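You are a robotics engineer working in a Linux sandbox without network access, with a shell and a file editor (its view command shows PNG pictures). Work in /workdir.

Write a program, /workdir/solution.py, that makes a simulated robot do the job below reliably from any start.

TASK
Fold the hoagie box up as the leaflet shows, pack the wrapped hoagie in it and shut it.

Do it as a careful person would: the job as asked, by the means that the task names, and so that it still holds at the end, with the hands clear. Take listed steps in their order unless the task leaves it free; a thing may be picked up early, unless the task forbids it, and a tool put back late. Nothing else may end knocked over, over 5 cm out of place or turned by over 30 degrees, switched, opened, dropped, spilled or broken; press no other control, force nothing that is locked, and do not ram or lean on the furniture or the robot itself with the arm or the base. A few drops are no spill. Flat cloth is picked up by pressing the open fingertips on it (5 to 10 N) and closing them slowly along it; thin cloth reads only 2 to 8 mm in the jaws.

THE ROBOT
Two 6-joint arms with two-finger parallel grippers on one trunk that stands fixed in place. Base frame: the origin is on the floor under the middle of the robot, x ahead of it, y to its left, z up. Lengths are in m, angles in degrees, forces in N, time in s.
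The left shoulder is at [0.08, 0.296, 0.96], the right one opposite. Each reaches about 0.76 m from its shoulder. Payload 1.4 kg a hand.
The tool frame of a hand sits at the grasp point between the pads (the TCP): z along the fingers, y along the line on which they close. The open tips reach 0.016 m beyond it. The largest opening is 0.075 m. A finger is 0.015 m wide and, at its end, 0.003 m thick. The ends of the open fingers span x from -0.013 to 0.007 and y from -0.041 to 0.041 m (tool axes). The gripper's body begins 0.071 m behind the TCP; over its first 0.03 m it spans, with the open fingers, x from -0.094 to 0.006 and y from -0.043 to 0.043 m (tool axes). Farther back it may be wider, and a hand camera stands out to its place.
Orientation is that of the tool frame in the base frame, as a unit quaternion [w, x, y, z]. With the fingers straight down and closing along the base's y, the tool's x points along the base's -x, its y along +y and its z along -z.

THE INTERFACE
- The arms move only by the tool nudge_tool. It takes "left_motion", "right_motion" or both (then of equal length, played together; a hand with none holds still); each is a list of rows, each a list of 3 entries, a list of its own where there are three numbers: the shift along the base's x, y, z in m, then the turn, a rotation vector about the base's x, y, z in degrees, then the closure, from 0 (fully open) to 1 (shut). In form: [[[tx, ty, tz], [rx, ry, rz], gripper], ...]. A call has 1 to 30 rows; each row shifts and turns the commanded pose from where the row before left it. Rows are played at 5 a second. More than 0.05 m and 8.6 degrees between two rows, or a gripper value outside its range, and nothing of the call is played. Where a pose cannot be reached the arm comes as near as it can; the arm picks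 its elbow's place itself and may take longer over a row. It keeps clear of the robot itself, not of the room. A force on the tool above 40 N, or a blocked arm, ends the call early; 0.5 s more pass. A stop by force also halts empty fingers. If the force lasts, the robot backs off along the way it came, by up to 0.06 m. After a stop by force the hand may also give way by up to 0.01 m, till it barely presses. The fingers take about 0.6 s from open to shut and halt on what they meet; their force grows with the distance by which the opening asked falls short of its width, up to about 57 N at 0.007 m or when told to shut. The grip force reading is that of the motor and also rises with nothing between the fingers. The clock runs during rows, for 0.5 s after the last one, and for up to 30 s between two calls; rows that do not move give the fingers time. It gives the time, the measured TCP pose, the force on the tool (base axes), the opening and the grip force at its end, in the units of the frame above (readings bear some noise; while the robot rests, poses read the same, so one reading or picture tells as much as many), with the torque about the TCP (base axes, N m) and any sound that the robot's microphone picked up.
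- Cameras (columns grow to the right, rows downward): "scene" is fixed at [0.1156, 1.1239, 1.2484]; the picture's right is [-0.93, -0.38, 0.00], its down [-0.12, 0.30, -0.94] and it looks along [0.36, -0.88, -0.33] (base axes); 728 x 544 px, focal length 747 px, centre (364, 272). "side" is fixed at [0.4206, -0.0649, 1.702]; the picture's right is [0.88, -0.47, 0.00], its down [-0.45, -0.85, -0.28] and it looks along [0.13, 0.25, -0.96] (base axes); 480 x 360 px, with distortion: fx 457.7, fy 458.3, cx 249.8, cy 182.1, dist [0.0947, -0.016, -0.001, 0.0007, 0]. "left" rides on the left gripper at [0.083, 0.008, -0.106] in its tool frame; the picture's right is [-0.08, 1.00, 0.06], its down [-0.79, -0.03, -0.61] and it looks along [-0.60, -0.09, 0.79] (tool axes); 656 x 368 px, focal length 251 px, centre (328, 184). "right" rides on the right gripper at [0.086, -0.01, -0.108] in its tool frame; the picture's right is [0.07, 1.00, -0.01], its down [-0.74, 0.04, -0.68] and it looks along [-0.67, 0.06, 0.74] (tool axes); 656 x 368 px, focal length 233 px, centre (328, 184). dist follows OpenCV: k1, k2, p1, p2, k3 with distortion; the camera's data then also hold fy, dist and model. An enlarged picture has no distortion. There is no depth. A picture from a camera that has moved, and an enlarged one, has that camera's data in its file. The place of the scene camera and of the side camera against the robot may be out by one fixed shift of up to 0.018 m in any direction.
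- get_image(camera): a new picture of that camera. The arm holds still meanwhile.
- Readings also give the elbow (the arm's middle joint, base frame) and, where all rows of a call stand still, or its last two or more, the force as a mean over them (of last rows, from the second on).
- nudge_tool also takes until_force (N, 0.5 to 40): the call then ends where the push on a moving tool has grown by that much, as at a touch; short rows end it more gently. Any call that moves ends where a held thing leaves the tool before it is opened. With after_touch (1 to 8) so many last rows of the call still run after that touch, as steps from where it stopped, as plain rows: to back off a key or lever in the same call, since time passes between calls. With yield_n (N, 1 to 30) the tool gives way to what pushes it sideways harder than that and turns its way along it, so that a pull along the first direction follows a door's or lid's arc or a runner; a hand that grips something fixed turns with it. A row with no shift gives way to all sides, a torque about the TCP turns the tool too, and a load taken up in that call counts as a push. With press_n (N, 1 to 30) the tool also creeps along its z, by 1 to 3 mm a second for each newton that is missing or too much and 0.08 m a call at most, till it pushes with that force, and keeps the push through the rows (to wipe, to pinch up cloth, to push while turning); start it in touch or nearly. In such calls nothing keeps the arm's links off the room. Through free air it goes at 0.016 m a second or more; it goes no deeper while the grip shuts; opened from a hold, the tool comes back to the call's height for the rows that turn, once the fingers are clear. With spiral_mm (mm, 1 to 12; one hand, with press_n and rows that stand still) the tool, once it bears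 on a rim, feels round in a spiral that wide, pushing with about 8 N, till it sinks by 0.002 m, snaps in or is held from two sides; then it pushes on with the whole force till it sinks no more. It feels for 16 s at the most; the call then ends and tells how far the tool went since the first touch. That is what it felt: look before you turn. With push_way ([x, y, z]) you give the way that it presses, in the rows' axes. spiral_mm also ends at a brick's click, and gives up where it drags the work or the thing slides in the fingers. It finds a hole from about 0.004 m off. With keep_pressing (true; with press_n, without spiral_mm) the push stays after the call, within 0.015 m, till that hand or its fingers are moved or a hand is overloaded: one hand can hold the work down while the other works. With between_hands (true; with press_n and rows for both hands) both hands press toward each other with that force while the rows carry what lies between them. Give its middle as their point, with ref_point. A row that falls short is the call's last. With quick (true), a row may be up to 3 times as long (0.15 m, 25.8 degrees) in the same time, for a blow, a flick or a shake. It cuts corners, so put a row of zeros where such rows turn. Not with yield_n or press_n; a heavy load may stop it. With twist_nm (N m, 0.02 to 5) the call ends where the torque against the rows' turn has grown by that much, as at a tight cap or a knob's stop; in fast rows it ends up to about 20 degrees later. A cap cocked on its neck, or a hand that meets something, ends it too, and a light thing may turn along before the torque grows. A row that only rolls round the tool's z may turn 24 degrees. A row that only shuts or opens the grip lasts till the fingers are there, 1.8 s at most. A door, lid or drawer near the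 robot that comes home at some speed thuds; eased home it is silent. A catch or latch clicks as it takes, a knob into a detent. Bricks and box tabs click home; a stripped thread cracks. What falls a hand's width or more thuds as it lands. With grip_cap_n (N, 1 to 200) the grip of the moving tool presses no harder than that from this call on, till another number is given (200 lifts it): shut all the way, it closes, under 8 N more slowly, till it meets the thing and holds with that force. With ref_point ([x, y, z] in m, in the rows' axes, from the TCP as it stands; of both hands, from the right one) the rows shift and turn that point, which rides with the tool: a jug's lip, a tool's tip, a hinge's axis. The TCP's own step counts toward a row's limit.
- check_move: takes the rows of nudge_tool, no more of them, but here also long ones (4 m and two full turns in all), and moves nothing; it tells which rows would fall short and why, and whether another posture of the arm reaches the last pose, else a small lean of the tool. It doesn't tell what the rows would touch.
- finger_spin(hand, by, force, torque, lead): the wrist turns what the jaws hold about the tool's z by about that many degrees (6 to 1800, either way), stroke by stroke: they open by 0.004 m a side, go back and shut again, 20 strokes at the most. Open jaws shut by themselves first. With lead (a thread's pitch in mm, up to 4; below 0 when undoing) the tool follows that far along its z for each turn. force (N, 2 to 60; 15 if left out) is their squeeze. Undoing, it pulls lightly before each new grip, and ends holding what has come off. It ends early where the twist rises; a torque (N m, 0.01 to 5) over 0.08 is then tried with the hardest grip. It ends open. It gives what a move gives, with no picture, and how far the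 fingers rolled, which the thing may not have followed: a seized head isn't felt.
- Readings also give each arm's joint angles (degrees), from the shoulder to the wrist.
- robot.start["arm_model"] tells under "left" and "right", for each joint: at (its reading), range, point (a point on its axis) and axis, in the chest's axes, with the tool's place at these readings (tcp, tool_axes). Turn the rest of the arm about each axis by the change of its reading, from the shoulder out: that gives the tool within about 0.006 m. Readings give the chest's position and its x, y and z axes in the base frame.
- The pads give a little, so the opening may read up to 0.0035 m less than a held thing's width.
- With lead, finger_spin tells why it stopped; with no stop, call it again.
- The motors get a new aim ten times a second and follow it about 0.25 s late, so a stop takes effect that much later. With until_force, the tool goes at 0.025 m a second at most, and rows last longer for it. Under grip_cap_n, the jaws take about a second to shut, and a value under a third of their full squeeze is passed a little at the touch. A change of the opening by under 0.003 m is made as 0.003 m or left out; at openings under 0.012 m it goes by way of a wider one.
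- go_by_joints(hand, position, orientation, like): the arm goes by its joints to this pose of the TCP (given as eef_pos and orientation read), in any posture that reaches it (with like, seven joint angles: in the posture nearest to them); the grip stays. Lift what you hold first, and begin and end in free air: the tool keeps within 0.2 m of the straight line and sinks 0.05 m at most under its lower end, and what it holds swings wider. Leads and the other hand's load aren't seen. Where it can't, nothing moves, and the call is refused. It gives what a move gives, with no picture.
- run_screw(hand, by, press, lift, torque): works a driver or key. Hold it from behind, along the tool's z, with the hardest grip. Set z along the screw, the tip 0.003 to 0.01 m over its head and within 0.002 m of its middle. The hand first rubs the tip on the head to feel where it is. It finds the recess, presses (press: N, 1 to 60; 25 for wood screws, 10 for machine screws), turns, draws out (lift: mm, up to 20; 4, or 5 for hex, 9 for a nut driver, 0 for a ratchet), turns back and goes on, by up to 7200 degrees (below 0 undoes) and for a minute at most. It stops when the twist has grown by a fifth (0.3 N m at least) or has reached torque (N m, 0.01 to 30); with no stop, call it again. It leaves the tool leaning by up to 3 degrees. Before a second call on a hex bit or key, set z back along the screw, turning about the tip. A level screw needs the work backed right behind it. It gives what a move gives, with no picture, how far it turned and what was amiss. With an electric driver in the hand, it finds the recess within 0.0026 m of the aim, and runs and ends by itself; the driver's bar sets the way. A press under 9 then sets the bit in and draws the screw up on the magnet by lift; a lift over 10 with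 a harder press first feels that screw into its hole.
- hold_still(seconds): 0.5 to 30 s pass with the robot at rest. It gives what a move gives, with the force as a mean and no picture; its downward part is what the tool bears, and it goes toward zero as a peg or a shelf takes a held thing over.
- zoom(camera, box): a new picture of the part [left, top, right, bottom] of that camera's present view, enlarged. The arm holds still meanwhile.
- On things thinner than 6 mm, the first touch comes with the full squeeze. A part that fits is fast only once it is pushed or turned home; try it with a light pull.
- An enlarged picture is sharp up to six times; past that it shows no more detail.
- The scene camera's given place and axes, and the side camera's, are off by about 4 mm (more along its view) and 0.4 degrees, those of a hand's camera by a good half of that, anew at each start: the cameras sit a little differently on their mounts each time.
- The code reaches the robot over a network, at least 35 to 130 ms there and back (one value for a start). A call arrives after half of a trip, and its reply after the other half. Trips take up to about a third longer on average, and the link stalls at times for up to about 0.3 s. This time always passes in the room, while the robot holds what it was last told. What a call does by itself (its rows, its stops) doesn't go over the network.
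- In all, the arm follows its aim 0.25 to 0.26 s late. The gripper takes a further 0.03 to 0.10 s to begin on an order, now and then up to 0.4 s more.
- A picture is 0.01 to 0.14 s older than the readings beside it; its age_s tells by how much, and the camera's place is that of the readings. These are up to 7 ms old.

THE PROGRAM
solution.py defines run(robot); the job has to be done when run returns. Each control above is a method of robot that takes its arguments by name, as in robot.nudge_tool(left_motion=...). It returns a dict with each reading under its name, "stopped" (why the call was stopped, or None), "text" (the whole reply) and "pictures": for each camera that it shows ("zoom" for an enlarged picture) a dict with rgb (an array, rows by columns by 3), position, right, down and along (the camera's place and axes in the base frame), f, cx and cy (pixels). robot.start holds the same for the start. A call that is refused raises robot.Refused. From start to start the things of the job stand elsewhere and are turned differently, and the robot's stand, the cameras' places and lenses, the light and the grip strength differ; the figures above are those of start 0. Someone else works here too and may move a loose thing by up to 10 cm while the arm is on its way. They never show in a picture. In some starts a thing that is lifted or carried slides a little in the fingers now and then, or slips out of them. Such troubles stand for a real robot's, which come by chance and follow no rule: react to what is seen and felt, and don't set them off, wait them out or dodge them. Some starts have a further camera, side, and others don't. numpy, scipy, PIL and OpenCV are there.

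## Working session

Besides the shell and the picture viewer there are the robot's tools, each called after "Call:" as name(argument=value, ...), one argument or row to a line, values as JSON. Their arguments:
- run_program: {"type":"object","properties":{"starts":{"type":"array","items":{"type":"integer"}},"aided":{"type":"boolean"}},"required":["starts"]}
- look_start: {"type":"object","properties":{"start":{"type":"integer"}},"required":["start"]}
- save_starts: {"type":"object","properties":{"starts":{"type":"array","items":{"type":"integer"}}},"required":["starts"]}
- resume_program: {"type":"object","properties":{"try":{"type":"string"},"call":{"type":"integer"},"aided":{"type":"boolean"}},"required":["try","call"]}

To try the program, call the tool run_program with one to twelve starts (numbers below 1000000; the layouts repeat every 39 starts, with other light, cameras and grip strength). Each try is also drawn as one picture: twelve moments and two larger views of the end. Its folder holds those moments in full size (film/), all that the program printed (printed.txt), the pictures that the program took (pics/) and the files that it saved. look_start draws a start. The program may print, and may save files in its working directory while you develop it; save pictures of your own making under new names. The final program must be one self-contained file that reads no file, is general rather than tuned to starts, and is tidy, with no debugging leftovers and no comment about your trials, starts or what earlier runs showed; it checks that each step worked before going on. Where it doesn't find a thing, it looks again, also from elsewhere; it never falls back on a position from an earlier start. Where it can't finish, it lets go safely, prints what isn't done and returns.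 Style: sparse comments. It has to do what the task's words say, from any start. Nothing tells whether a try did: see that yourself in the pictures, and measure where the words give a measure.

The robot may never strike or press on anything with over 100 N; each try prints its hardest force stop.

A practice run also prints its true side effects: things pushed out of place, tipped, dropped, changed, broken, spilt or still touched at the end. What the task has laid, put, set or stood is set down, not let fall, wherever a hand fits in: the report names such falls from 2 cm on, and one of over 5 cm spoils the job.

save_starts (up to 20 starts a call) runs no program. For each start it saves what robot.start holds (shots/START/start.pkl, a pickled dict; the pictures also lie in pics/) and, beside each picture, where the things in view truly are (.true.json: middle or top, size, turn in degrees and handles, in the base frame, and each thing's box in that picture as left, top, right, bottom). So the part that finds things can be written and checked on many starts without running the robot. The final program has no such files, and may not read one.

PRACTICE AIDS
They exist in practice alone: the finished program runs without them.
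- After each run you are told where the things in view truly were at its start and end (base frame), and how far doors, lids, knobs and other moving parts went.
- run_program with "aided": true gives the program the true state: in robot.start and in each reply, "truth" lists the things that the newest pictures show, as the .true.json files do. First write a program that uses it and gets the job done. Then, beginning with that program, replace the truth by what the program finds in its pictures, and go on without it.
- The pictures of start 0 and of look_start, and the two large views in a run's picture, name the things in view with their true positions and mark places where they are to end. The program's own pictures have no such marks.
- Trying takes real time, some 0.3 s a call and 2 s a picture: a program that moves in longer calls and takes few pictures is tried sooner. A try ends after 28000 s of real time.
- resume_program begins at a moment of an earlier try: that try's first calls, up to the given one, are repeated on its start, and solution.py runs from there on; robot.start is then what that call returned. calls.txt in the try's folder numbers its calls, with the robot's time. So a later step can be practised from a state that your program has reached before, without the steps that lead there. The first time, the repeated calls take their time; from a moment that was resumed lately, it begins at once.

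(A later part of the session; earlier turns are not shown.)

```bash
cd /workdir && cat dev/kin.py dev/steps.py
```

```text
STIFF = np.array([80, 80, 80, 10, 10, 10.0])
MIR = np.diag([1., -1, 1])
SIDE = {'left': 1, 'right': -1}
UP = np.array([0, 0, 1.])


def arm_axes(side, tip, R):
    z = R[:, 2]
    wrist = tip - 182 * z - 44 * R[:, 0]
    foot = np.array([60, 300 * side, 960.])
    e = (wrist - foot) * [1, 1, 0]
    e /= np.linalg.norm(e)
    n = np.cross(UP, e)
    d = z - n * (z @ n)
    d /= np.linalg.norm(d)
    p4, p2 = wrist - 74 * d, foot + 20 * e
    L = min(np.linalg.norm(p4 - p2), 515)
    a = np.arctan2((p4 - p2)[2], (p4 - p2) @ e) + np.arccos((264 ** 2 + L * L - 252.3 ** 2) / (528 * L))
    p3 = p2 + 264 * (e * np.cos(a) + UP * np.sin(a))
    return np.array([foot, p2, p3, p4, wrist, wrist]), np.array([UP, n, n, n, np.cross(n, d), z])


def loaded(side, tip, R, force):
    """The aim at which the soft arm, held at this pose, pushes with this force."""
    pts, axes = arm_axes(side, tip, R)
    dq = np.cross(axes, tip - pts) @ force / 1000 / STIFF
    for c, a, q in list(zip(pts, axes, dq))[::-1]:
        Q = rv(a * np.degrees(q))
        tip, R = c + Q @ (tip - c), Q @ R
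    return tip, R
def drag(b,x,y,yaw,pts=((0,140),(0,-140)),N=4,lean=8,Rs=None):
    o1=np.array([x,y,b.o[2]]); F1=Rz(yaw); W={}
    for h,p in zip(('left','right'),pts):
        p=np.array([*p,3.]); q=b.F.T@((o1-b.o)*1000+F1@p)
        R=b.F.T@radial(SIDE[h],b.o*1000+b.F@(p+q)/2,lean,-45*SIDE[h]) if Rs is None else Rs[h]
        W[h]=(p,q,R)
    b.go(**{h:[(p+[0,0,60],R,1),(p+[0,0,8],R,1)] for h,(p,q,R) in W.items()})
    b.go(**{h:(p,R,1,[0,0,-N]) for h,(p,q,R) in W.items()},step=6); b.st('drag down')
    a0={h:b.at(h)[0]-W[h][0] for h in W}; cor={h:np.zeros(3) for h in W}
    for it in range(3):
        b.go(**{h:(q+cor[h]+a0[h]*[1,1,0],R,1,(q-p)/np.linalg.norm(q-p)*N*.5+[0,0,-N]) for h,(p,q,R) in W.items()},step=10); b.st('  drag')
        e={h:(W[h][1]+a0[h]-b.at(h)[0])*[1,1,0] for h in W}
        if max(np.linalg.norm(v) for v in e.values())<4: break
        for h in W: cor[h]+=e[h]*.8
    b.go(**{h:[(b.at(h)[0]+[0,0,4],R,1),(b.at(h)[0]+[0,0,70],R,1)] for h,(p,q,R) in W.items()}); b.pic('side'); b.frame(); log('box',b.o*1000,logR(b.F)[2])
HOLD=Ry(-10)@Rx(15)@Rz(90)@DOWN
HOLD2=Ry(-28)@Rx(15)@Rz(90)@DOWN
def mir(q,s): return q if s>0 else (MIR@q[0],MIR@q[1]@MIR,*q[2:3],*[MIR@f for f in q[3:]])
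def hold(b,h,p,R,N=15,up=50):
    p=np.array([*p,4.]); b.go(**{h:[(p+[0,0,up],R,1),(p+[0,0,12],R,1)]})
    b.go(**{h:[(p,R,1),(p,R,1,[0,0,-N])]},step=8); b.st('hold',[h])
def unhold(b,h,up=60):
    p,R=b.at(h); b.go(**{h:[(p+[0,0,2],R,1),(p+[0,0,up],R,1)]})
def turned(pose,c,Q): return (c+Q@(pose[0]-c),Q@pose[1],*pose[2:])
def into(b,q,x,y,yaw):
    Q=b.F.T@Rz(yaw); return (b.F.T@([x,y,b.o[2]]-b.o)*1000+Q@q[0],Q@q[1],q[2])
def wing(w,B=0,M=0,d=26,g=1,piv=52.5,psi=28):
    c,s=cs(w); q=(np.array([176,104.8+d*c,1.5+d*s]),Rx(w)@Rz(psi)@Rx(-90)@DOWN,g)
    q=turned(q,np.array([piv,0,1.5]),Ry(-B))
    return (*q,Ry(-B)@[0,0,M*1000/(176-piv)])
def wingpose(th,piv=52.5,r=120,v=104,yaw=30,M=0,steep=0,d=None):
    c,s=cs(th); lean=np.interp(th,[45,90,150],[60,55,48]); d=np.interp(th,[130,178],[6,1]) if d is None else d
    R=Rz(yaw*np.interp(th,[20,90,120],[1,.2,0]))@Rx(-lean)@DOWN
    a=th+steep; f=M*1000/r/cs(steep)[0]*np.array([-cs(a)[1],0,cs(a)[0]])
    return np.array([piv+r*c+d*s,v,1.5+r*s-d*c]),R,1,f
def first(b,x,y,yaw):
    RP=Ry(np.interp(b.o[0],[.27,.34],[28,10]))@Rz(90)@DOWN; t=14; E=np.array([-67,0,0.]); psi=np.interp(b.o[0],[.25,.45],[6,24])
    W=lambda *a:wing(*a,psi=psi); R=W(32)[1]; c,s=cs(psi)
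    L=lambda k,g,z=0:turned((np.array([176-k*s,130+k*c,z]),R,g),E,Ry(-t))
    b.go(right=[([-90,-30,50],RP,1),([-100,-30,8],RP,1)],left=[L(80,.3,40),L(60,.3,8)])
    b.go(right=([-100,-30,-10],RP,1),step=5); b.st('seesaw',['right'])
    b.go(left=[L(0,.3,-3)],step=15); b.st('around',['left'])
    b.go(left=[L(0,1,-3)]); b.st('shut',[]); log(b.r['left_opening'],b.r['left_gripper_force'])
    b.go(right=[([-92,-30,50],RP,1)])
    b.go(left=W(50,6)[:3]); b.st('flat',['left'])
    hold(b,'right',(5,-30),Ry(-5)@Rx(15)@Rz(90)@DOWN,15,up=50)
    b.go(left=[W(50,t,.3) for t in (15,30,45,57)],step=15); b.st('B50',['left']); b.hint(B=20)
    b.go(left=[W(50,22)],step=15); unhold(b,'right')
    q=W(50,22)[:3]; q=(q[0]+[0,0,10],*q[1:])
    b.go(left=[q,into(b,q,x,y,yaw)]); b.st('carried',['left'])
    q=into(b,W(40,6),x,y,yaw)
    b.go(left=[q,(*q[:2],.5)]); b.go(left=(q[0]-50*q[1][:,2],q[1],.5)); b.st('open',[])
    b.pic('side'); b.frame(); log('box',b.o*1000,logR(b.F)[2])
def O(a,b,c): return Ry(a)@Rx(b)@Rz(c)@DOWN
OTH={'left':'right','right':'left'}; HAND={1:'left',-1:'right'}
def mv(b,s,Q,**kw): return b.go(**{HAND[s]:[mir(q,s) for q in Q]},**kw)
def fpinch(phi=90,g=1,r=36,v=45,lean=20,N=0,tilt=0,roll=0,pitch=None):
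    """left-hand pinch of the front wall"""
    c,s=cs(phi); q=(np.array([-52.5-r*c,v,1.5+r*s]),O(phi-90 if pitch is None else pitch,-lean,-90),g)
    q=turned(turned(q,np.array([52.5,0,0.]),Ry(tilt)),np.array([0,247,0.]),Rx(-roll))
    return (*q,np.array([0,0,-N]))
def earpose(w,th,e,r=30,l=30,d=7,M=0,up=0):
    c,s=cs(th); rr=np.array([w*c,0,s]); n=np.array([-w*s,0,c]); v=np.array([0,1.,0]); C,S=cs(e); t=C*n-S*v
    R=O(8,-20,90) if w<0 else O(np.interp(e,[60,135],[-15,-30]),np.interp(e,[60,135],[-53,-58]),32)
    return np.array([52.5*w,112.4,1.5])+r*rr+l*(C*v+S*n)-d*t-up*R[:,2],R,1,t*M*1000/l
def ear(b,s,w,th,end=148,wait=3,e0=0):
    P=lambda e,**k:earpose(w,th,e,**k); k='lr'[s<0]+'bf'[w<0]+'e'; h=HAND[s]
    if w<0: mv(b,s,[P(e0,l=80,d=25,r=90),P(e0,l=75,d=22,r=35),P(e0,d=20,r=35)])
    else:
        R=P(e0)[1]; mv(b,s,[([20,215,70],R,1),([95,200,35],R,1),([105,150,30],R,1),P(e0,d=18,l=36)])
    mv(b,s,[P(e,M=.12,l=34) for e in np.linspace(e0,end,7)],step=10)
    wait and b.wait(wait); b.st(k,[],need=[k])
    mv(b,s,[P(110,M=.04),P(70),P(65,up=70)],step=15); b.st(k,[],need=[k])
def chainpose(al,be=0,rho=40,M=0,u=-15,back=130):
    ph=min(be,90); D=lambda a:np.array([0,*cs(a)])
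    A=np.array([u,115.7,1.5])+61.1*D(al)+6.7*D(al+ph)+rho*D(al+be)-4*D(al+be+90)
    lean=np.interp(al+be,[30,90,180,270],[58,42,18,0]); R=O(np.interp(al,[20,60],[0,-32]),-lean,0)
    w=np.clip((back-A[1])/R[1,1],0,75) if be else 0
    return A+R[:,1]*w/2,R,1-w/75,D(al+be+90)*M*1000/(rho+(0 if be else 68))
def wingpinch(B,w=0,g=1,l=28,r=120,lean=45,back=0):
    R=O(0,-lean,90); q=(np.array([52.5,104.8+l,1.5+r])-back*R[:,2],R,g)
    return turned(turned(q,np.array([52.5,104.8,0]),Rz(w)),np.array([52.5,0,1.5]),Ry(90-B))
def ang(b,k,d):
    return {SH.get(n):t.get('now') for n,t in b.truth().items()}.get(k,d)
def chainpinch(al,be=0,g=1,rho=40,back=0,u=-10,M=0,up=0):
    D=lambda a:np.array([0,*cs(a)]); R=Rx(al+be-90)@Ry(np.interp(al,[20,70],[0,-30]))@DOWN
    return np.array([u,115.7,1.5+up])+64*D(al)+(rho+4)*D(al+be)-back*R[:,2],R,g,D(al+be+90)*M*1000/(rho+68)
def hardpose(t,M=0,r=48,v=80):
    c,s=cs(t); d=np.interp(t,[110,170],[7,2])
    R=Rz(np.interp(t,[70,110],[-10,5]))@Rx(-np.interp(t,[90,150],[55,35]))@DOWN
    return np.array([52.5+r*c+d*s,v,1.5+r*s-d*c]),R,1,M*1000/r*np.array([-s,0,c])
def chainup(b,s,F=85):
    P=chainpinch; h=HAND[s]; o=HAND[-s]; R=P(0,32)[1]
    b.go(**{h:[mir(q,s) for q in (([-20,270,90],R,.3),([-20,280,36],R,.3))],o:[mir(fpinch(F,tilt=5,roll=5),-s)]}); b.st('lifted',[])
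    mv(b,s,[([-20,228,36],R,.3),([-20,218,52],R,.3)],step=15); mv(b,s,[([-20,218,52],R,1)]); b.st('pinch',[h]); log(b.r[h+'_opening'])
    assert b.r[h+'_opening']>.001 or not b.r['t']
    b.go(**{h:[mir(P(30,M=.15,u=-20),s)],o:[mir(fpinch(F,N=3),-s)]},step=8); mv(b,-s,[fpinch(F,N=20)],step=10); b.st('down',[h]); b.frame()
    mv(b,s,[P(a,M=.15,u=-20) for a in (50,68)],step=15); b.wait(2); b.st('68',[h])
    mv(b,s,[P(45,u=-20),P(45,g=.4,u=-20)]); mv(b,s,[P(45,g=.4,back=45,u=-20)]); b.st('off',[]); b.frame(); b.hint(**{'lr'[s<0]+'o':33})
```

```bash
cd /workdir && cat dev/side.py dev/lid.py dev/e29.py
```

```text
def holder(b,s):
    G=mir((*b.at(HAND[-s]),1),s); F0=ang(b,'F',88)
    def H(F=88,N=0,roll=0,tilt=0,up=0):
        q=turned(G,np.array([-52.5,0,1.5]),Ry(F-F0)); q=turned(turned(q,np.array([52.5,0,0.]),Ry(tilt)),np.array([0,-180,0.]),Rx(roll))
        return mir((q[0]+[0,0,up],q[1],1,np.array([0,0,-N])),s)
    return H
def chain(b,s):
    h=HAND[s]; o=HAND[-s]; H=holder(b,s); P=chainpinch; R=Rz(12)@P(0,36)[1]
    b.go(**{h:[mir(q,s) for q in (([-20,250,100],R,.3),([-30,280,40],R,.3))],o:[H(roll=7,tilt=4,N=-1)]}); b.st('lifted',[])
    mv(b,s,[([-20,228,34],R,.3),([-20,218,42],R,.3)],step=15); mv(b,s,[([-20,218,42],R,1)]); b.st('pinch',[h]); log(b.r[h+'_opening'])
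    assert b.r[h+'_opening']>.001 or not b.r['t']
    b.go(**{h:[mir(P(30,M=.15,u=-20),s)],o:[H(N=3)]},step=8); b.go(**{o:[H(N=22)]},step=10); b.st('down',[h]); b.frame()
    mv(b,s,[P(a,M=.15,u=-20) for a in (50,75)],step=15); b.wait(2); b.st('68',[h])
    mv(b,s,[P(45,u=-20),P(45,g=.4,u=-20)]); mv(b,s,[P(45,g=.4,back=45,u=-20)]); b.st('off',[]); b.frame(); b.hint(**{h[0]+'o':25})
    q=chainpose(15); mv(b,s,[(q[0]+[0,45,10],q[1],1),q])
    mv(b,s,[chainpose(a,M=.15) for a in (35,50,65,80,90)],step=15); b.st('90',[]); assert ang(b,h[0]+'o',90)>70
    C=lambda e,**k:chainpose(90,e,M=.15,back=np.interp(e,[110,150],[128,120]),**k)
    mv(b,s,[C(e) for e in (20,45,70,90,110,130,155)],step=12); b.st('roll',[h]); R=C(180)[1]
    click(b,s)
def click(b,s):
    h=HAND[s]; R=O(-27,0,0)
    for w in (10,8.5,11.5):
        g=1-w/75
        for i in range(3):
            mv(b,s,[([-12,112,28],R,g)]); b.st(f'w{w}',[h]); log(b.r[h+'_opening'],b.r[h+'_gripper_force'])
            if not b.r['stopped']: break
        for z,N in ((20,6),(12,8)):
            mv(b,s,[([-12,112,z],R,g,np.array([0,0,-N]))],step=6); b.st(f'z{z}',[h]); log(b.r[h+'_opening'],b.r[h+'_gripper_force'])
            if 'heard' in b.r: break
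        if 'heard' in b.r: break
    mv(b,s,[([-12,112,22],R,g)]); mv(b,s,[([-12,112,24],R,.5)],grip_cap_n=200); mv(b,s,[([-20,112,90],R,.5)]); b.st('loose',[]); assert ang(b,h[0]+'o',90)>80
    b.hint(**{h[0]+k:90 for k in ('o','t','i','fe','be')})
def servo(b,s,Q,n=3,tol=2.5,cor=None,lim=22,step=10):
    h=HAND[s]; cor=np.zeros(3) if cor is None else cor
    for i in range(n):
        mv(b,s,[(np.array(q[0],float)+cor,*q[1:]) for q in (Q if i==0 else Q[-1:])],step=step)
        e=Q[-1][0]-mir(b.at(h),s)[0] if b.r['t'] else np.zeros(3)
        if np.linalg.norm(e)<tol: break
        cor=cor+e*.9; cor*=min(1,lim/np.linalg.norm(cor))
    return cor
def ear(b,s,w,wait=3,dv=20):
    k='lr'[s<0]+'bf'[w<0]+'e'; h=HAND[s]; A=np.array
    R0,R1=(O(8,-20,90),)*2 if w<0 else (O(-25,-45,60),O(-42,-45,60))
    P=lambda a,v,R,f=(0,0),z=32:(A([w*(52.5-a),112.4+v,z]),R,1,A([-w*f[0],f[1],0.]))
    if w<0: mv(b,s,[P(-22,60,R0,z=90),P(-22,34,R0)])
    else: mv(b,s,[P(30,95,R0,z=70),P(-42,85,R0),P(-48,32,R0)])
    c=servo(b,s,[P(0,30,R0,(2.5,0)),P(25,28,R1,(2.5,-.5))]); b.st('  a',[h],need=[k])
    c=servo(b,s,[P(24,0,R1,(0,-3))],cor=c*.5); b.st('  b',[h])
    c=servo(b,s,[P(24,-dv,R1,(-1,-2.5))],cor=c); b.st('  c',[h]); b.wait(wait)
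    mv(b,s,[P(28,0,R1,(0,-1)),P(28,22,R1),(P(28,25,R1)[0]-70*R1[:,2],R1,1)],step=15); b.st(k,[],need=[k]); b.hint(**{k:82})
    assert ang(b,k,80)>68
def lidpose(q,L): return turned(q,np.array([52.5,0,62.6]),Ry(-L))
def wingp(w,g=1,back=0,L=0,l=26,r=58):
    R=O(0,-45,-90); q=(np.array([52.5,104.8+l,62.6+r])-back*R[:,2],R,g)
    return lidpose(turned(q,np.array([52.5,104.8,0]),Rz(w)),L)
def both(b,Q,**kw): b.go(left=Q,right=[mir(q,-1) for q in Q],**kw)
def servo2(b,Q,n=3,tol=3,cor=None,lim=25,step=10):
    cor=cor or {h:np.zeros(3) for h in Q}
    for i in range(n):
        b.go(**{h:[(np.array(q[0],float)+cor[h],*q[1:]) for q in (W if i==0 else W[-1:])] for h,W in Q.items()},step=step)
        e={h:(W[-1][0]-b.at(h)[0])*bool(b.r['t']) for h,W in Q.items()}
        if max(map(np.linalg.norm,e.values()))<tol: break
        for h in Q: cor[h]=cor[h]+e[h]*.9; cor[h]*=min(1,lim/np.linalg.norm(cor[h]))
    return cor
def sym(Q): return {'left':Q,'right':[mir(q,-1) for q in Q]}
def pack(b):
    h=b.truth().get('wrapped hoagie',{'centre':[.616,-.139,.753],'yaw':-10}); p=b.F.T@(np.array(h['centre'])-b.o)*1000; p[2]=8
    R=b.F.T@Rz(h['yaw'])@O(-22,0,0); Z=np.array([0,0,1.])
    b.go(right=[([20,-240,150],R,0),(p+70*Z,R,0)]); servo(b,-1,[mir((p,R,0),-1)])
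    b.go(right=[(p,R,1)],grip_cap_n=6); b.wait(1); b.st('grip',['right']); log(b.r['right_opening'],b.r['right_gripper_force'])
    b.go(right=[(p+25*Z,R,1)],step=8); b.wait(1); b.st('lift',['right']); log(b.r['right_opening'],b.truth().get('wrapped hoagie'))
    R=Rz(90)@O(-22,0,0)
    b.go(right=[([120,-270,35],Rz(45)@O(-22,0,0),1),([-5,-270,35],R,1),([-5,-250,95],R,1),([-5,0,95],R,1)],step=20); b.st('over',['right'])
    c=servo(b,-1,[mir(([-3,0,50],R,1),-1)]); c=servo(b,-1,[mir(([-3,0,11],R,1),-1)],cor=c); b.st('in',['right'])
    b.go(right=[([-3,0,12],R,.1)],grip_cap_n=200); b.go(right=[([-8,-20,100],R,.1),([-40,-200,150],R,.1)]); b.pic('side'); log(b.truth().get('wrapped hoagie'))
def wings(b):
    W=wingp; b.frame()
    both(b,[([20,230,150],O(-10,-40,-70),.2),W(0,.2,50,-5)]); both(b,[W(0,.2,0,-5)]); both(b,[W(0,1,0,-5)]); b.st('pinch'); log(b.r['left_opening'],b.r['right_opening']); b.hint(Lid=0)
    both(b,[(*W(w,L=-3),np.array([0,0,-3.])) for w in (25,50,70,88)],step=12); b.hint(lw=88,rw=88); b.wait(3); b.st('88')
    both(b,[W(60),W(60,.5)]); b.hint(lw=50,rw=50); both(b,[W(60,.5,50)]); b.st('off',[]); b.frame()
def flat(b):
    B=ang(b,'B',89); u=52.5+61*cs(B)[0]+58*cs(B+ang(b,'Lid',-8))[0]
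    def Q(v,front,rear,yaw=0,f=0): return (np.array([u+(rear-front)/2,v,116]),Rz(yaw)@O(0,-50,-90),1-(front+rear)/75,np.array([0,-f,0.]))
    both(b,[Q(175,22,53,15)]); c=servo2(b,sym([Q(125,22,53,10,3),Q(82,22,53,5,6)])); b.st('in')
    c=servo2(b,sym([Q(80,22,r,3,5) for r in (43,33,23,13)]+[Q(76,16,6,0,3)]),cor=c,n=1); b.st('in')
    both(b,[Q(76,8,2)],step=8); b.st('flat',[]); b.wait(3); b.st('flat',[]); log(b.r['left_opening'],b.r['right_opening'])
    both(b,[Q(80,22,22)]); both(b,[Q(125,22,22),Q(170,22,22,20)],step=15); b.st('off',[]); b.hint(lw=95,rw=95)
def takeF(b,s,v=45):
    h=HAND[s]; b.frame()
    mv(b,s,[fpinch(88,.55,r=95,v=v)]); mv(b,s,[fpinch(88,.55,v=v)]); mv(b,s,[fpinch(88,v=v)]); assert b.r[h+'_opening']>.001 or not b.r['t']
    b.go(**{h:[holder(b,-s)(N=20)]},step=10); b.st('hold',[h]); b.frame()
def dropF(b,s):
    h=HAND[s]; p,Q=b.at(h); b.go(**{h:[(p,Q,1),(p,Q,.55)]}); mv(b,s,[fpinch(88,.55,r=95,v=65),([-60,170,120],O(-10,-25,-80),.55)])
def wing1(b,s):
    h=HAND[s]; B=ang(b,'B',89); u=52.5+61*cs(B)[0]+58*cs(B+ang(b,'Lid',-8))[0]
    def Q(v,front,w=75,f=(0,0),z=116): return (np.array([u-front+w/2,v,z]),O(-3,-50,-90),1-w/75,np.array([-f[0],-f[1],0.]))
    mv(b,s,[Q(200,40,40,z=130),Q(190,-25,40),Q(135,-25,40)])
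    c=servo(b,s,[Q(135,0,40,(3,0)),Q(132,28,60,(3,2))]); b.st('a',[h])
    c=servo(b,s,[Q(105,26,75,(0,5)),Q(82,26,75,(-1,4))],cor=c*.5); b.st('b',[h])
    c=servo(b,s,[Q(80,25,w,(-1,4)) for w in (60,48,36)]+[Q(76,16,22,(0,2))],cor=c,n=1); b.st('c',[h])
    mv(b,s,[Q(76,8,10)],step=8); b.st('flat',[]); b.wait(3); b.st('flat',[]); log(b.r[h+'_opening'])
    mv(b,s,[Q(80,22,44)]); mv(b,s,[Q(125,22,44),Q(170,22,44)],step=15); b.st('off',[]); b.hint(**{h[0]+'w':95}); assert ang(b,h[0]+'w',90)>80
def run(robot):
    b=Bot(robot); b.pic('side'); b.frame(); go(b)
def go(b):
    b.hint(B=89,F=90,Lid=-11,**{a+k:90 for a in 'lr' for k in ('o','t','i','fe','be')})
    takeF(b,-1); wing1(b,1); dropF(b,-1); mv(b,1,[([-30,170,120],O(-10,-25,-80),.55)]); takeF(b,1); wing1(b,-1)
```

```bash
cd /workdir && cat dev/model.py dev/walls.py dev/e21.py dev/e22.py dev/e23.py dev/e26.py dev/e30.py; cat dev/res.py dev/dry.py dev/last.sh dev/pv.sh; cat dev/orient.py
```

```text
import numpy as np, cv2
from scipy.spatial.transform import Rotation as Rot
from scipy.spatial import cKDTree
np.set_printoptions(precision=1,suppress=True,linewidth=200)
def rv(v): return Rot.from_rotvec(np.radians(v)).as_matrix()
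def Rz(a): return rv([0,0,a])
def Rx(a): return rv([a,0,0])
def Ry(a): return rv([0,a,0])
DOWN=np.diag([-1.,1,-1])
MIR=np.diag([1.,-1,1])
def mirror(p,R): return MIR@np.array(p,float),MIR@R@MIR
def ik(side,tip,R):
    """tip in base frame mm (chest z=960). returns dict of joints and elbow/wrist points or None"""
    z=R[:,2]; Wp=np.array(tip,float)-182*z-44*R[:,0]
    d=Wp[:2]-[60,300*side]; a=np.arctan2(d[1],d[0]); e=np.array([np.cos(a),np.sin(a),0]); n=np.array([-e[1],e[0],0])
    j5=np.degrees(np.arcsin(z@n)); pit=np.arctan2(z@e,-z[2])   # 0 = down, + = outwards
    dirv=e*np.sin(pit)-np.array([0,0,1])*np.cos(pit)
    P4=Wp-74*dirv; S=np.array([60,300*side,960.])+20*e
    r=(P4-S)@e; h=P4[2]-S[2]; L=np.hypot(r,h)
    if L>515: return dict(ok=False,L=L,j=[np.nan]*6,pts=None)
    a1=np.arctan2(h,r)+np.arccos((264**2+L*L-252.3**2)/(2*264*L)); E=S+264*(e*np.cos(a1)+np.array([0,0,1])*np.sin(a1))
    f=P4-E; a2=np.arctan2(f[2],f@e)
    j2=90-np.degrees(a1); j3=np.degrees(a1-a2)+13.8; j4=90-np.degrees(pit)+np.degrees(a2)-13.8
    x0=-(e*np.cos(pit)+np.array([0,0,1])*np.sin(pit)); y0=np.cross(z,x0)
    j6=np.degrees(np.arctan2(R[:,0]@y0,R[:,0]@x0))
    j=[np.degrees(a),j2,j3,j4,j5,j6]
    ok=abs(j4)<86 and abs(j5)<86 and abs(j6)<116 and j3<173 and j2<116
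    return dict(ok=ok,L=L,j=np.array(j),pts=(S,E,P4,Wp))
def grid(lo,hi,s=4):
    ax=[np.linspace(a,b,max(2,int((b-a)/s)+1)) for a,b in zip(lo,hi)]
    G=np.stack(np.meshgrid(*ax,indexing='ij'),-1).reshape(-1,3)
    return G[((G==lo)|(G==hi)).any(1)]
def _finger():
    P=[]
    for h in np.arange(0,85,2.):
        x0=np.interp(h,[0,8,17,40,55,66,77,78,85],[-7,-9,-15,-38,-57,-94,-94,-44,-44]); t=np.interp(h,[0,22,60,85],[3,6,22,22])
        for x in np.linspace(x0,6,int((6-x0)/3)+2): P+=[(x,0,-h),(x,t,-h)]
        for y in np.linspace(0,t,int(t/3)+2): P+=[(x0,y,-h),(6,y,-h)]
    return np.array(P)
FING=_finger()
def cyl(c,r,h0,h1,s=5):
    return np.array([(c+r*np.cos(a),r*np.sin(a),-h) for h in np.arange(h0,h1,s) for a in np.arange(0,6.28,s/r)])
BODY=np.vstack([grid([-94,-43,-101],[6,43,-84]),grid([-94,-15,-125],[-74,15,-101]),cyl(-44,30,100,215)])
CAM=np.vstack([grid([-15,-5,-133],[75,5,-123]),grid([70,-15,-140],[104,15,-106])])
def hand(p,R,g):
    o=37.5*(1-g); T=lambda P:P@R.T+np.array(p,float)
    return {'f+':T(FING+[0,o,0]),'f-':T((FING+[0,o,0])*[1,-1,1]),'body':T(BODY),'cam':T(CAM)}
def arm(pts,s=8):
    out=[]
    for a,b,r in ((pts[1],pts[2],38),(pts[2],pts[3],36)):
        for t in np.linspace(0,1,int(np.linalg.norm(b-a)/s)+2): out.append((*(a+(b-a)*t),r))
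    return np.array(out)
# panels: name -> (parent, pivot(u,v), axis(u,v), polygon in flat coordinates)
PAN={'base':(None,None,None,[(-52.5,-115.7),(52.5,-115.7),(52.5,115.7),(-52.5,115.7)]),
 'F':('base',(-52.5,0),(0,1),[(-52.5,-112.4),(-52.5,112.4),(-113.5,112.4),(-113.5,-112.4)]),
 'B':('base',(52.5,0),(0,-1),[(52.5,-112.4),(113.6,-112.4),(113.6,112.4),(52.5,112.4)]),
 'Lid':('B',(113.6,0),(0,-1),[(113.6,-104.8),(215.1,-104.8),(215.1,104.8),(113.6,104.8)]),
 'T':('Lid',(215.1,0),(0,-1),[(215.1,-100),(255,-100),(269.5,-85),(269.5,85),(255,100),(215.1,100)])}
for c,s in (('l',1),('r',-1)):
    m=lambda P:[(u,v*s) for u,v in P]
    ear=[(55,112.4),(111,112.4),(111,136),(94.5,160.5),(55,160.5)]
    PAN[c+'fe']=('F',(0,112.4*s),(s,0),m([(-u,v) for u,v in ear])); PAN[c+'be']=('B',(0,112.4*s),(s,0),m(ear))
    PAN[c+'w']=('Lid',(0,104.8*s),(s,0),m([(115,104.8),(208,104.8),(190,156),(157,156),(138,146),(123,128)]))
    PAN[c+'o']=('base',(0,115.7*s),(s,0),m([(-53,115.7),(53,115.7),(53,176.8),(-53,176.8)]))
    PAN[c+'t']=(c+'o',(0,176.8*s),(s,0),m([(-50,176.8),(50,176.8),(50,183.5),(-50,183.5)]))
    PAN[c+'i']=(c+'t',(0,183.5*s),(s,0),m([(-50,183.5),(50,183.5),(47,244),(-47,244)]))
def frames(A):
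    T={'base':(np.eye(3),np.zeros(3))}
    for k,(par,piv,ax,_) in PAN.items():
        if par is None: continue
        R=rv(np.array([*ax,0.])*A.get(k,0)); c=np.array([*piv,1.5]); R0,t0=T[par]; T[k]=(R0@R,R0@(c-R@c)+t0)
    return T
def pdist(P,k,T):
    R,t=T[k]; Q=(P-t)@R; poly=np.array(PAN[k][3],float); e=np.roll(poly,-1,0)-poly
    d=Q[:,None,:2]-poly; s=np.clip((d*e).sum(-1)/(e*e).sum(-1),0,1); dd=np.linalg.norm(d-s[...,None]*e,axis=-1).min(1)
    cr=e[:,0]*d[...,1]-e[:,1]*d[...,0]; ins=(cr>=0).all(1)|(cr<=0).all(1); dd[ins]=0
    return np.hypot(dd,np.maximum(abs(Q[:,2]-1.5)-1.5,0))
def check(A,left=None,right=None,centre=(430,0,740),yaw=0,lim=8,tag=''):
    T=frames(A); out=[]; H={}; F=Rz(yaw); AR={}
    for nm,side,q in (('L',1,left),('R',-1,right)):
        if q is None: continue
        p,R,g=q; H[nm]=h=hand(p,R,g); k=ik(side,F@np.array(p,float)+centre,F@R)
        o=f"{nm}:"+('' if k['ok'] else 'IK!')+f"L{k['L']:.0f} j456{np.array(k['j'][3:]).round().astype(int) if k['pts'] else ''}"
        if k['pts']: AR[nm]=arm([(x-centre)@F for x in k['pts']])
        for part,P in h.items():
            if P[:,2].min()<(lim if part[0]!='f' else -1): o+=f" {part}/table{P[:,2].min():.0f}"
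            W=P@F.T+centre; st=np.hypot(np.maximum(W[:,0]-150,0),np.maximum(W[:,2]-893,0)).min()
            if st<45: o+=f" {part}/stand{st:.0f}"
            for pn in PAN:
                d=pdist(P,pn,T).min()
                if d<lim: o+=f" {part}/{pn}{d:.0f}"
        if nm in AR:
            for pn in ('Lid','T','lw','rw'):
                d=(pdist(AR[nm][:,:3],pn,T)-AR[nm][:,3]).min()
                if d<lim: o+=f" arm/{pn}{d:.0f}"
        out.append(o)
    if len(H)==2:
        a,b=[np.vstack(list(H[k].values())) for k in 'LR']; d=cKDTree(a).query(b[::3])[0].min()
        if d<45: out.append(f'hands{d:.0f}')
    print(tag,' | '.join(out))
def draw(A,left=None,right=None,views=((-60,30),(0,90),(-90,0),(180,0)),sc=0.9,W=440,Hh=340):
    T=frames(A); ims=[]
    for az,el in views:
        d=np.array([np.cos(np.radians(az+180))*np.cos(np.radians(el)),np.sin(np.radians(az+180))*np.cos(np.radians(el)),np.sin(np.radians(el))])
        r=np.array([-np.sin(np.radians(az+180)),np.cos(np.radians(az+180)),0]); up=np.cross(d,r)
        pr=lambda P:np.stack([W/2+sc*(P@r),Hh*(0.8-0.3*el/90)-sc*(P@up)],-1).astype(np.int32)
        im=np.full((Hh,W,3),255,np.uint8)
        for q,col in ((left,(200,120,60)),(right,(60,160,60))):
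            if q is None: continue
            for P in hand(*q).values():
                x=pr(P); x=x[(x[:,0]>=0)&(x[:,0]<W)&(x[:,1]>=0)&(x[:,1]<Hh)]; im[x[:,1],x[:,0]]=col
        for k in PAN:
            R,t=T[k]; cv2.polylines(im,[pr(np.c_[np.array(PAN[k][3]),np.full(len(PAN[k][3]),1.5)]@R.T+t)],True,(0,0,200),1,cv2.LINE_AA)
        ims.append(im)
    return np.hstack(ims)
if __name__=='__main__':
    import pickle
    s=pickle.load(open('shots/12/start.pkl','rb'))
    for h,sd in (('left',1),('right',-1)):
        q=s[h+'_orientation']; R=Rot.from_quat([*q[1:],q[0]]).as_matrix(); print(ik(sd,np.array(s[h+'_eef_pos'])*1000+16*R[:,2],R)['j'],s[h+'_joint angles'])
    import json
    for p,q,o,j in json.load(open('runs/018_start10/poses.json')):
        R=Rot.from_quat([*q[1:],q[0]]).as_matrix(); print(ik(1,np.array(p)*1000+16*R[:,2],R)['j'],j)
def back(b,B0):
    L=lambda t,**k:wingpose(t,**{'r':92,'v':98,'yaw':22,**k}); b.hint(B=B0)
    hold(b,'right',(-36,-15),O(-46,20,95),16,up=90)
    b.go(left=[L(B0+20,v=200),L(B0-10,v=180,r=80),L(B0-10)]); b.st('under',['left'])
    b.go(left=[L(t,M=.3) for t in np.linspace(B0,130,9)],step=20); b.st('130',['left'],need='B')
    b.go(left=[L(142,M=.75)],step=10); b.st('142',['left'],need='B'); S=78
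    b.zoom([0,0,60],150)
    b.go(left=[L(t,M=.3*max(t-S,0)/(135-S)) for t in np.linspace(135,S-15,6)]+[L(S-15,v=185,r=120)],step=20); b.st('off',[],need='B'); b.hint(B=S)
    unhold(b,'right')
def fgrip(tilt,phi,g=1,r=36,v=-45,lean=20,N=0):
    (c,s),(C,S)=cs(tilt),cs(phi)
    return np.array([52.5-105*c-r*C,v,1.5+105*s+r*S]),O(phi-90,lean,90),g,np.array([0,0,-N])
def tipF(b,B0):
    L=lambda t,**k:wingpose(t,**{'r':172,'v':75,'yaw':34,'d':-7,**k}); T=23
    b.go(left=[L(B0+15,v=190,r=185),L(B0+15)],right=[fgrip(T,50,.1,r=120)]); b.go(left=[L(t) for t in (B0-15,46)]); b.st('tipped',['left'])
    q=fgrip(T,T); R=fgrip(0,50)[1]
    b.go(right=[(fgrip(T,T+10,r=85)[0],R,.1),(q[0],R,.1)],step=15); b.zoom([0,0,60],150)
    b.go(right=[(q[0],R,1)]); b.st('pinch',['right']); log(b.r['right_opening'])
    b.go(left=[L(B0,v=130,r=200),([30,230,170],O(-15,-40,0),1)])
    b.go(right=[fgrip(12,60,N=3),fgrip(4,72,N=3),fgrip(0,85,N=5),fgrip(0,98,N=5)],step=12); b.st('F90',['right'],need='F'); b.zoom([0,0,60],150)
    b.go(right=[fgrip(0,68),fgrip(0,68,.4)]); b.go(right=fgrip(0,68,.4,r=100)); b.st('off',[])
def frontpose(t,M=0,r=48,v=-60):
    c,s=cs(t); d=np.interp(t,[20,90,175],[10,4,0])
    R=O(np.interp(t,[40,100],[-28,-15]),38,100)
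    return np.array([-52.5-r*c-d*s,v,1.5+r*s-d*c]),R,1,M*1000/r*np.array([s,0,c])
def front(b,F0):
    P=frontpose; q=P(F0-12); b.hint(F=F0)
    hold(b,'left',(28,50),O(-12,-20,-90),24,up=80)
    b.go(right=[(q[0]+[-20,-10,70],q[1],1),(q[0]+[-20,-10,0],q[1],1),q]); b.st('under',['right'])
    b.go(right=[P(t,M=.3) for t in np.linspace(F0,130,6)],step=12); b.st('130',['right'],need='F'); S=86
    b.go(right=[P(141,M=.55)],step=12); b.st('141',['right'],need='F')
    b.zoom([0,0,60],120)
    b.go(right=[P(t,M=.3*max(t-S,0)/(135-S)) for t in np.linspace(135,S-20,6)],step=12); q=P(S-20); b.hint(F=S)
    b.go(right=[(q[0]+[-15,-20,60],q[1],1)]); b.st('off',[])
    p,R=b.at('left'); b.go(left=[(p+[0,0,2],R,1),(p+[-20,10,80],R,1)]); b.st('done',[],need='FB')
def walls(b):
    b.go(left=([60,220,110],wingpose(30)[1],1))
    back(b,17)
    tipF(b,78); b.pic('side'); b.frame()
    front(b,52)
def run(robot):
    b=Bot(robot); b.pic('side'); b.frame(); go(b)
def go(b):
    L=lambda t,**k:wingpose(t,**{'r':92,'v':98,'yaw':22,**k}); S=72; s=1; H=lambda t,M=0:hardpose(t,M,r=68,v=75)
    b.hint(B=S,lw=30)
    b.go(left=[L(t,M=.3*max(t-S,0)/(135-S)) for t in np.linspace(135,S-12,6)]+[H(58)],step=20); b.st('off',['left'],need='B')
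    b.go(left=[H(t,M=.3*(t-S)/65) for t in (75,90,105,120,135)],step=12); b.st('135',['left'],need='B'); b.frame()
    for t,M in ((142,.6),(148,.9),(152,1.2),(154,1.5),(156,1.8)):
        b.go(left=[H(t,M)],step=8); b.st(str(t),need='B'); B=ang(b,'B',160); assert B>130
        if B>152: break
    b.wait(8); b.zoom([0,0,40],130); b.st('held',[],need='B')
    b.go(left=[H(145,.4)]+[H(t,M=.3*max(t-92,0)/60) for t in (130,110,90,72)],step=10); b.st('off',[],need='B'); b.hint(B=92)
    b.go(left=[([85,185,65],O(-8,-55,0),1),([0,230,130],O(-8,-40,0),1)]); unhold(b,'right'); b.st('off',[],need='B')
def run(robot):
    b=Bot(robot); b.pic('side'); b.frame(); go(b)
def go(b):
    s=1; B0=86; b.hint(B=95,Lid=-15,lw=30,lbe=-40,rbe=-44)
    L=lambda t,**k:wingpose(t,**{'r':172,'v':75,'yaw':34,'d':-7,**k}); T=23
    b.go(left=[L(B0+15,v=190,r=185),L(B0+15)],right=[fgrip(T,50,.1,r=120)]); b.go(left=[L(t) for t in (B0-15,B0-28)]); b.st('tipped',[]); b.hint(B=65)
    q=fgrip(T,T); R=fgrip(0,50)[1]
    b.go(right=[(fgrip(T,T+10,r=85)[0],R,.1),(q[0],R,.1)],step=15)
    b.go(right=[(q[0],R,1)]); b.st('pinch',[]); assert b.r['right_opening']>.001 or not b.r['t']
    b.go(left=[L(B0+10,v=130,r=200),([-20,210,150],O(0,-20,45),1)]); b.hint(B=88)
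    b.go(right=[fgrip(12,60,N=3),fgrip(4,72,N=3),fgrip(0,85,N=5),fgrip(0,94,N=10)],step=12); b.st('F90',[],need='F'); b.hint(F=90); b.frame()
    ear(b,s,-1,90,end=122); b.hint(lfe=80)
    mv(b,s,[([20,210,110],O(-25,-30,90),1)]); B=ang(b,'B',88); b.hint(B=B); b.frame()
    ear(b,s,1,B,end=135,e0=-38); b.hint(lbe=80); B=ang(b,'B',85); b.frame()
    W=wingpinch
    mv(b,s,[([-10,180,130],O(-15,-35,90),1),W(B-5,25,.3,back=55),W(B-5,25,.3)]); mv(b,s,[W(B-5,25)]); log(b.r['left_opening'])
    mv(b,s,[W(85,0),W(90,-14)]); b.wait(2); b.st('wing',['left'])
    mv(b,s,[W(85,-5),W(85,-5,.3)]); mv(b,s,[W(85,-5,.3,back=60)]); b.st('wing',[]); b.hint(B=90,lw=0)
    chainup(b,s)
    q=chainpose(15); mv(b,s,[(q[0]+[0,45,10],q[1],1),q])
    mv(b,s,[chainpose(a,M=.15) for a in (35,50,65,80,90)],step=15); b.st('90',[]); assert ang(b,'lo',90)>70
    C=lambda e,**k:chainpose(90,e,M=.15,back=np.interp(e,[110,150],[128,120]),**k)
    mv(b,s,[C(e) for e in (20,45,70,90)],step=12); b.st('roll',['left'])
    b.go(right=[fgrip(0,93,N=10)])
    for e in (110,130,155): mv(b,s,[C(e)],step=12); b.st(str(e),['left'])
    q=chainpose(90,180,back=117); mv(b,s,[(*q[:2],1)],step=12); b.st('180',['left']); log(b.r['left_opening'])
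    mv(b,s,[(*q[:2],.5)]); b.st('loose',[]); b.go(right=[fgrip(0,88),fgrip(0,88,.5)]); b.st('free',[]); b.zoom([0,110,50],60)
def run(robot):
    b=Bot(robot); b.pic('side'); b.frame(); go(b)
def go(b):
    s=1; B0=86; b.hint(B=95,Lid=-15,lw=30,lbe=-40,rbe=-44)
    b.hint(B=92,F=88,lfe=78); p,R=b.at('right'); b.st('0',['right']); b.go(right=[(p,R,1,np.array([0,0,-22.]))],step=10); b.st('N',['right']); b.frame()
    mv(b,s,[([-20,210,110],O(-10,-40,50),1)]); B=ang(b,'B',88); b.hint(B=B); b.frame()
    ear(b,s,1,B,end=128,e0=-38); b.hint(lbe=80); assert ang(b,'lbe',80)>65; B=ang(b,'B',85); b.frame()
    W=wingpinch
    mv(b,s,[([-10,180,130],O(-15,-35,90),1),W(B-5,25,.3,back=55),W(B-5,25,.3)]); mv(b,s,[W(B-5,25)]); log(b.r['left_opening'])
    mv(b,s,[W(85,0),W(90,-14)]); b.wait(2); b.st('wing',['left'])
    mv(b,s,[W(85,-5),W(85,-5,.3)]); mv(b,s,[W(85,-5,.3,back=45)]); b.st('wing',[]); b.hint(B=90,lw=0)
    chainup(b,s)
    q=chainpose(15); mv(b,s,[(q[0]+[0,45,10],q[1],1),q])
    mv(b,s,[chainpose(a,M=.15) for a in (35,50,65,80,90)],step=15); b.st('90',[]); assert ang(b,'lo',90)>70
    C=lambda e,**k:chainpose(90,e,M=.15,back=np.interp(e,[110,150],[128,120]),**k)
    mv(b,s,[C(e) for e in (20,45,70,90)],step=12); b.st('roll',['left'])
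    b.go(right=[fgrip(0,91,N=20)])
    for e in (110,130,155): mv(b,s,[C(e)],step=12); b.st(str(e),['left'])
    q=chainpose(90,180,back=117); mv(b,s,[(*q[:2],1)],step=12); b.st('180',['left']); log(b.r['left_opening'])
    mv(b,s,[(*q[:2],.5)]); b.st('loose',[]); b.go(right=[fgrip(0,88),fgrip(0,88,.5)]); b.st('free',[]); b.zoom([0,110,50],60)
def run(robot):
    b=Bot(robot); b.pic('side'); b.frame(); go(b)
def go(b):
    b.hint(B=88,F=88,Lid=-10,lfe=90,lbe=90,lo=90,lt=90,li=90,rbe=-35)
    R=chainpose(90,180)[1]; p,Q=b.at('right')
    b.go(left=[([-15,112,20],R,.5),([-30,112,100],R,.5)],right=[(p,Q,1),(p,Q,.5)],grip_cap_n=200)
    b.go(left=[fpinch(88,.4,r=105)],right=[(p+[0,-20,45],Q,.5)]); b.st('free',[]); b.frame()
    b.go(left=[fpinch(88,.4)],right=[([-80,-290,120],O(8,20,-20),1)]); b.go(left=[fpinch(88)]); b.st('pinch',['left']); log(b.r['left_opening'])
    q=fpinch(88,r=38)[:3]; b.go(left=[q,into(b,q,.41,0,0)],step=15); b.st('carried',['left']); b.pic('side'); b.frame(); log(b.o)
    if not b.r['t']: b.o[:2]=.41,0; b.P['left']=q[:2]; b.P['right']=(np.array([-80,-200,120.]),O(8,20,-20))
    s=-1; H=holder(b,s); b.go(left=[H(N=22)],step=10); b.st('N',['left']); b.frame()
    ear(b,s,-1,88,end=124); b.hint(rfe=80)
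    mv(b,s,[([-20,210,110],O(-10,-40,50),1)]); b.frame()
    ear(b,s,1,88,end=128,e0=-38); b.hint(rbe=80); assert ang(b,'rbe',80)>65; b.frame()
    chain(b,s)
    p,Q=b.at('left'); b.go(left=[(p,Q,1),(p,Q,.5)]); b.go(left=[(p+[-20,20,70],Q,.5)]); b.st('end',[])
def run(robot):
    b=Bot(robot); b.pic('side'); b.frame(); b.st('now'); log(b.at('left')[1]*100,b.r['left_opening'],b.r['left_gripper_force'],b.r['left_moment']); b.zoom([52,100,150],60); b.pic('left'); b.pic('right')
    c=proj(b.pic('side'),b.o+b.F@[.05,.05,.15]); robot.zoom(camera='side',box=[int(c[0]-80),int(min(c[1],300)-60),int(c[0]+80),int(min(c[1],300)+60)])
"""res.py run t files...: build solution.py to resume run (number) at the last call ending by robot time t; prints the call number"""
import sys,glob,pickle,re,numpy as np
d=glob.glob(f'/workdir/runs/{int(sys.argv[1]):03d}_*')[0]; t=float(sys.argv[2])
R=[r for r in pickle.load(open(d+'/rec.pkl','rb')) if r.get('t',0)<=t+.06][-1]
st={'z0':float(R.get('z0',.7305)),**{h:(R[h][0][0].tolist(),R[h][0][1].tolist(),float(R[h][2]) if len(R[h])>2 else 1-R[h][1]['opening']/.075) for h in ('left','right')}}
open('/workdir/solution.py','w').write(f'RESUME={st!r}\n'+''.join(open('/workdir/dev/'+f).read() for f in ['lib0.py','kin.py']+sys.argv[3:]))
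L=open(d+'/calls.txt').read().splitlines(); print(d.split('/')[-1])
best=min(L,key=lambda l:min([abs(float(x)-t) for x in re.findall(r'(\d+\.\d+) s',l)] or [1e9])); print(best[:100])
"""dry run: python3 dev/dry.py x y yaw func files...  (b.hint(angles) sets the box state)"""
import sys,os; sys.path.insert(0,'/workdir/dev'); os.chdir('/tmp')
import model as M, numpy as np
from scipy.spatial import cKDTree
x,y,yaw=map(float,sys.argv[1:4]); G={}
exec(''.join(open('/workdir/dev/'+f).read() for f in ['lib0.py','kin.py']+sys.argv[5:]),G)
Bot=G['Bot']; rv,logR=G['rv'],G['logR']
class Dry(Bot):
    def __init__(s):
        s.o=np.array([x,y,.735]); s.F=M.Rz(yaw); s.A={}; s.g={'left':0,'right':0}; s.r=__import__('collections').defaultdict(float); s.n=0; s.seen=set()
        s.P={'left':(np.array([-80,200,220.]),M.DOWN),'right':(np.array([-80,-200,220.]),M.DOWN)}
    def hint(s,**A): s.A.update(A)
    def at(s,h): return s.P[h]
    aim=at
    def frame(s): pass
    def pic(s,*a): pass
    def zoom(s,*a): pass
    def wait(s,*a): pass
    def st(s,*a,**k): pass
    def truth(s): return {}
    def go(s,left=None,right=None,**kw):
        import inspect; ln=inspect.stack()[1]; ways={h:w if isinstance(w,list) else [w] for h,w in (('left',left),('right',right)) if w is not None}
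        s.n+=1; T=M.frames(s.A); W={}
        for i in range(max(map(len,ways.values()))):
            P0=dict(s.P); g0=dict(s.g); Fo={}
            for h,w in ways.items():
                p,R,*g=w[min(i,len(w)-1)]; s.P[h]=(np.array(p,float),R); s.g[h]=g[0] if g else s.g[h]; Fo[h]=g[1] if len(g)>1 else None
            for t in (.34,.67,1):
                H={}
                def warn(k,v):
                    if k not in W or v<W[k][0]: W[k]=(v,i+t)
                for h in s.P:
                    p=P0[h][0]+t*(s.P[h][0]-P0[h][0]); R=rv(t*logR(s.P[h][1]@P0[h][1].T))@P0[h][1]; H[h]=M.hand(p,R,g0[h]+t*(s.g[h]-g0[h]))
                    if h not in ways: continue
                    pw,Rw=s.o*1000+s.F@p,s.F@R; sd=G['SIDE'][h]; c=h[0].upper()
                    if Fo[h] is not None and t==1: pw,Rw=G['loaded'](sd,pw,Rw,s.F@np.array(Fo[h],float))
                    k=M.ik(sd,pw,Rw)
                    if k['L']>505: warn(c+' reach',515-k['L'])
                    if k['pts']:
                        for j,lim in ((3,83),(4,68),(5,112),(2,168)):
                            if abs(k['j'][j])>lim: warn(f'{c} j{j+1}',-abs(k['j'][j]))
                        A=M.arm([(q-s.o*1000)@s.F for q in k['pts']])
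                        for pn in ('Lid','T','lw','rw'):
                            d=(M.pdist(A[:,:3],pn,T)-A[:,3]).min()
                            if d<5: warn(f'{c} arm/{pn}',d)
                    for part,P in M.hand(pw,Rw,s.g[h]).items():
                        d=np.hypot(np.maximum(P[:,0]-150,0),np.maximum(P[:,2]-893,0)).min()
                        if d<20: warn(f'{c} {part}/stand',d)
                    for part,P in H[h].items():
                        Q=P if part[0]!='f' else P[np.linalg.norm(P-p,axis=1)>62]
                        if Q[:,2].min()<7: warn(f'{c} {part}/table',Q[:,2].min())
                        if part[0]!='f' or kw.get('free'):
                            for pn in M.PAN:
                                d=M.pdist(P,pn,T).min()
                                if d<5: warn(f'{c} {part}/{pn}',d)
                a,b=[np.vstack(list(H[k].values())) for k in H]; d=cKDTree(a).query(b[::5],distance_upper_bound=30)[0].min()
                if d<15: warn('hands',d)
        if W: print(s.n,ln.function,ln.lineno-OFF,' '.join(f'[{k} {v[0]:.0f} @{v[1]:.1f}]' for k,v in W.items()))
OFF=sum(len(open('/workdir/dev/'+f).readlines()) for f in ['lib0.py','kin.py']+sys.argv[5:-1])
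b=Dry(); eval(sys.argv[4],G,{'b':b})
#!/bin/bash
d=$(ls -d /workdir/runs/*|tail -1); echo $d; cat $d/log.txt 2>/dev/null || find $d -name log.txt -exec cat {} \; ; ls $d/pics | grep png | grep -v ^000 | tr '\n' ' '; date
#!/bin/bash
# pv.sh cols width [glob]: montage of last run's pictures
d=${RUN:-$(ls -d /workdir/runs/*|tail -1)}
python3 - "$d" "$@" <<'P'
import sys,glob,cv2,numpy as np
sys.path.insert(0,'/workdir/dev')
from mont import mont
d=sys.argv[1]; cols=int(sys.argv[2]); w=int(sys.argv[3]); pats=sys.argv[4:] or ['*zoom']
fs=[f for p in pats for f in sorted(glob.glob(f'{d}/pics/{p}.png'))]
mont([(255*(cv2.imread(f)/255.)**0.75).astype(np.uint8) for f in fs],'/workdir/view/m.png',cols,w,[f.split('/')[-1][:-4] for f in fs])
P
import sys; sys.path.insert(0,'/workdir/dev')
import model as M, numpy as np, itertools
from model import Rx,Ry,Rz,DOWN
from scipy.spatial import cKDTree
def O(a,b,c): return Ry(a)@Rx(b)@Rz(c)@DOWN
def margins(side,p,R,g,T,other=None,xs=(400,440),y=80,skip=(),near=22,yaw=0):
    m={}; H=M.hand(p,R,g); P=np.vstack([H['f+'][::7],H['f-'][::7],H['body'][::9],H['cam'][::5]]); far=np.linalg.norm(P-p,axis=1)>np.hypot(near,37.5*(1-g))
    F=Rz(yaw)
    def put(k,v): m[k]=min(m.get(k,1e9),v)
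    for x in xs:
        c=np.array([x,y,740.]); k=M.ik(side,F@p+c,F@R); put('reach',(512-k['L'])*1.)
        if not k['pts']: return m
        j=k['j']; put('j4',(88-abs(j[3]))*2); put('j5',(75-abs(j[4]))*2); put('j6',(118-abs(j[5]))*2); put('j3',(172-j[2])*2)
        W=P@F.T+c; put('stand',np.hypot(np.maximum(W[:,0]-150,0),np.maximum(W[:,2]-893,0)).min()-12)
        pts=[(q-c)@F for q in k['pts']]; A=M.arm(pts,20); d=pts[3]-pts[2]; e=pts[2]-pts[0]; n=np.cross([0,0,1],e); a5=np.cross(d,n); a5/=np.linalg.norm(a5)
        A=np.vstack([A,[*(pts[3]+a5*48),34],[*pts[2],40]])
        for pn in ('Lid','T','lw','rw'): put('arm/'+pn,(M.pdist(A[:,:3],pn,T)-A[:,3]).min())
        put('arm/table',(A[:,2]-A[:,3]).min())
        if other is not None: put('hands',min(other.query(P)[0].min(),(other.query(A[:,:3])[0]-A[:,3]).min())-8)
    Q=P[np.linalg.norm(P-p,axis=1)>62]; put('table',Q[:,2].min())
    for pn in M.PAN:
        put(pn,M.pdist(Q if pn in skip else P[far] if pn!='base' else Q,pn,T).min())
    return m
def cloud(p,R,g): return cKDTree(np.vstack(list(M.hand(np.array(p,float),R,g).values()))[::3])
def search(side,states,A=range(-60,31,15),B=range(-60,61,15),C=range(-150,181,30),cost=None,top=4,cap=20,g=1,tag='',**kw):
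    out=[]; S=[(np.array(p,float),M.frames(a)) for p,a in states]
    for a,b,c in itertools.product(A,B,C):
        R=O(a,b,c); w=(1e9,'')
        for p,T in S:
            m=margins(side,p,R,g,T,**kw); w=min(w,min((v,k) for k,v in m.items()))
            if w[0]<-5: break
        out.append((min(w[0],cap)-(cost(R) if cost else 0),a,b,c,w))
    out.sort(reverse=True); print(tag,' | '.join(f'({a},{b},{c}) {w[1]} {w[0]:.0f} s{s:.0f}' for s,a,b,c,w in out[:top]))
def behind(R,n,g=1,h=45):
    """how far the finger's flank stands out in front of its tip along n (mm)"""
    P=M.FING[M.FING[:,2]>-h]; P=np.vstack([P,P*[1,-1,1]]); d=P@R.T@n; return d.max()-d[P[:,2]>-1].max()
```

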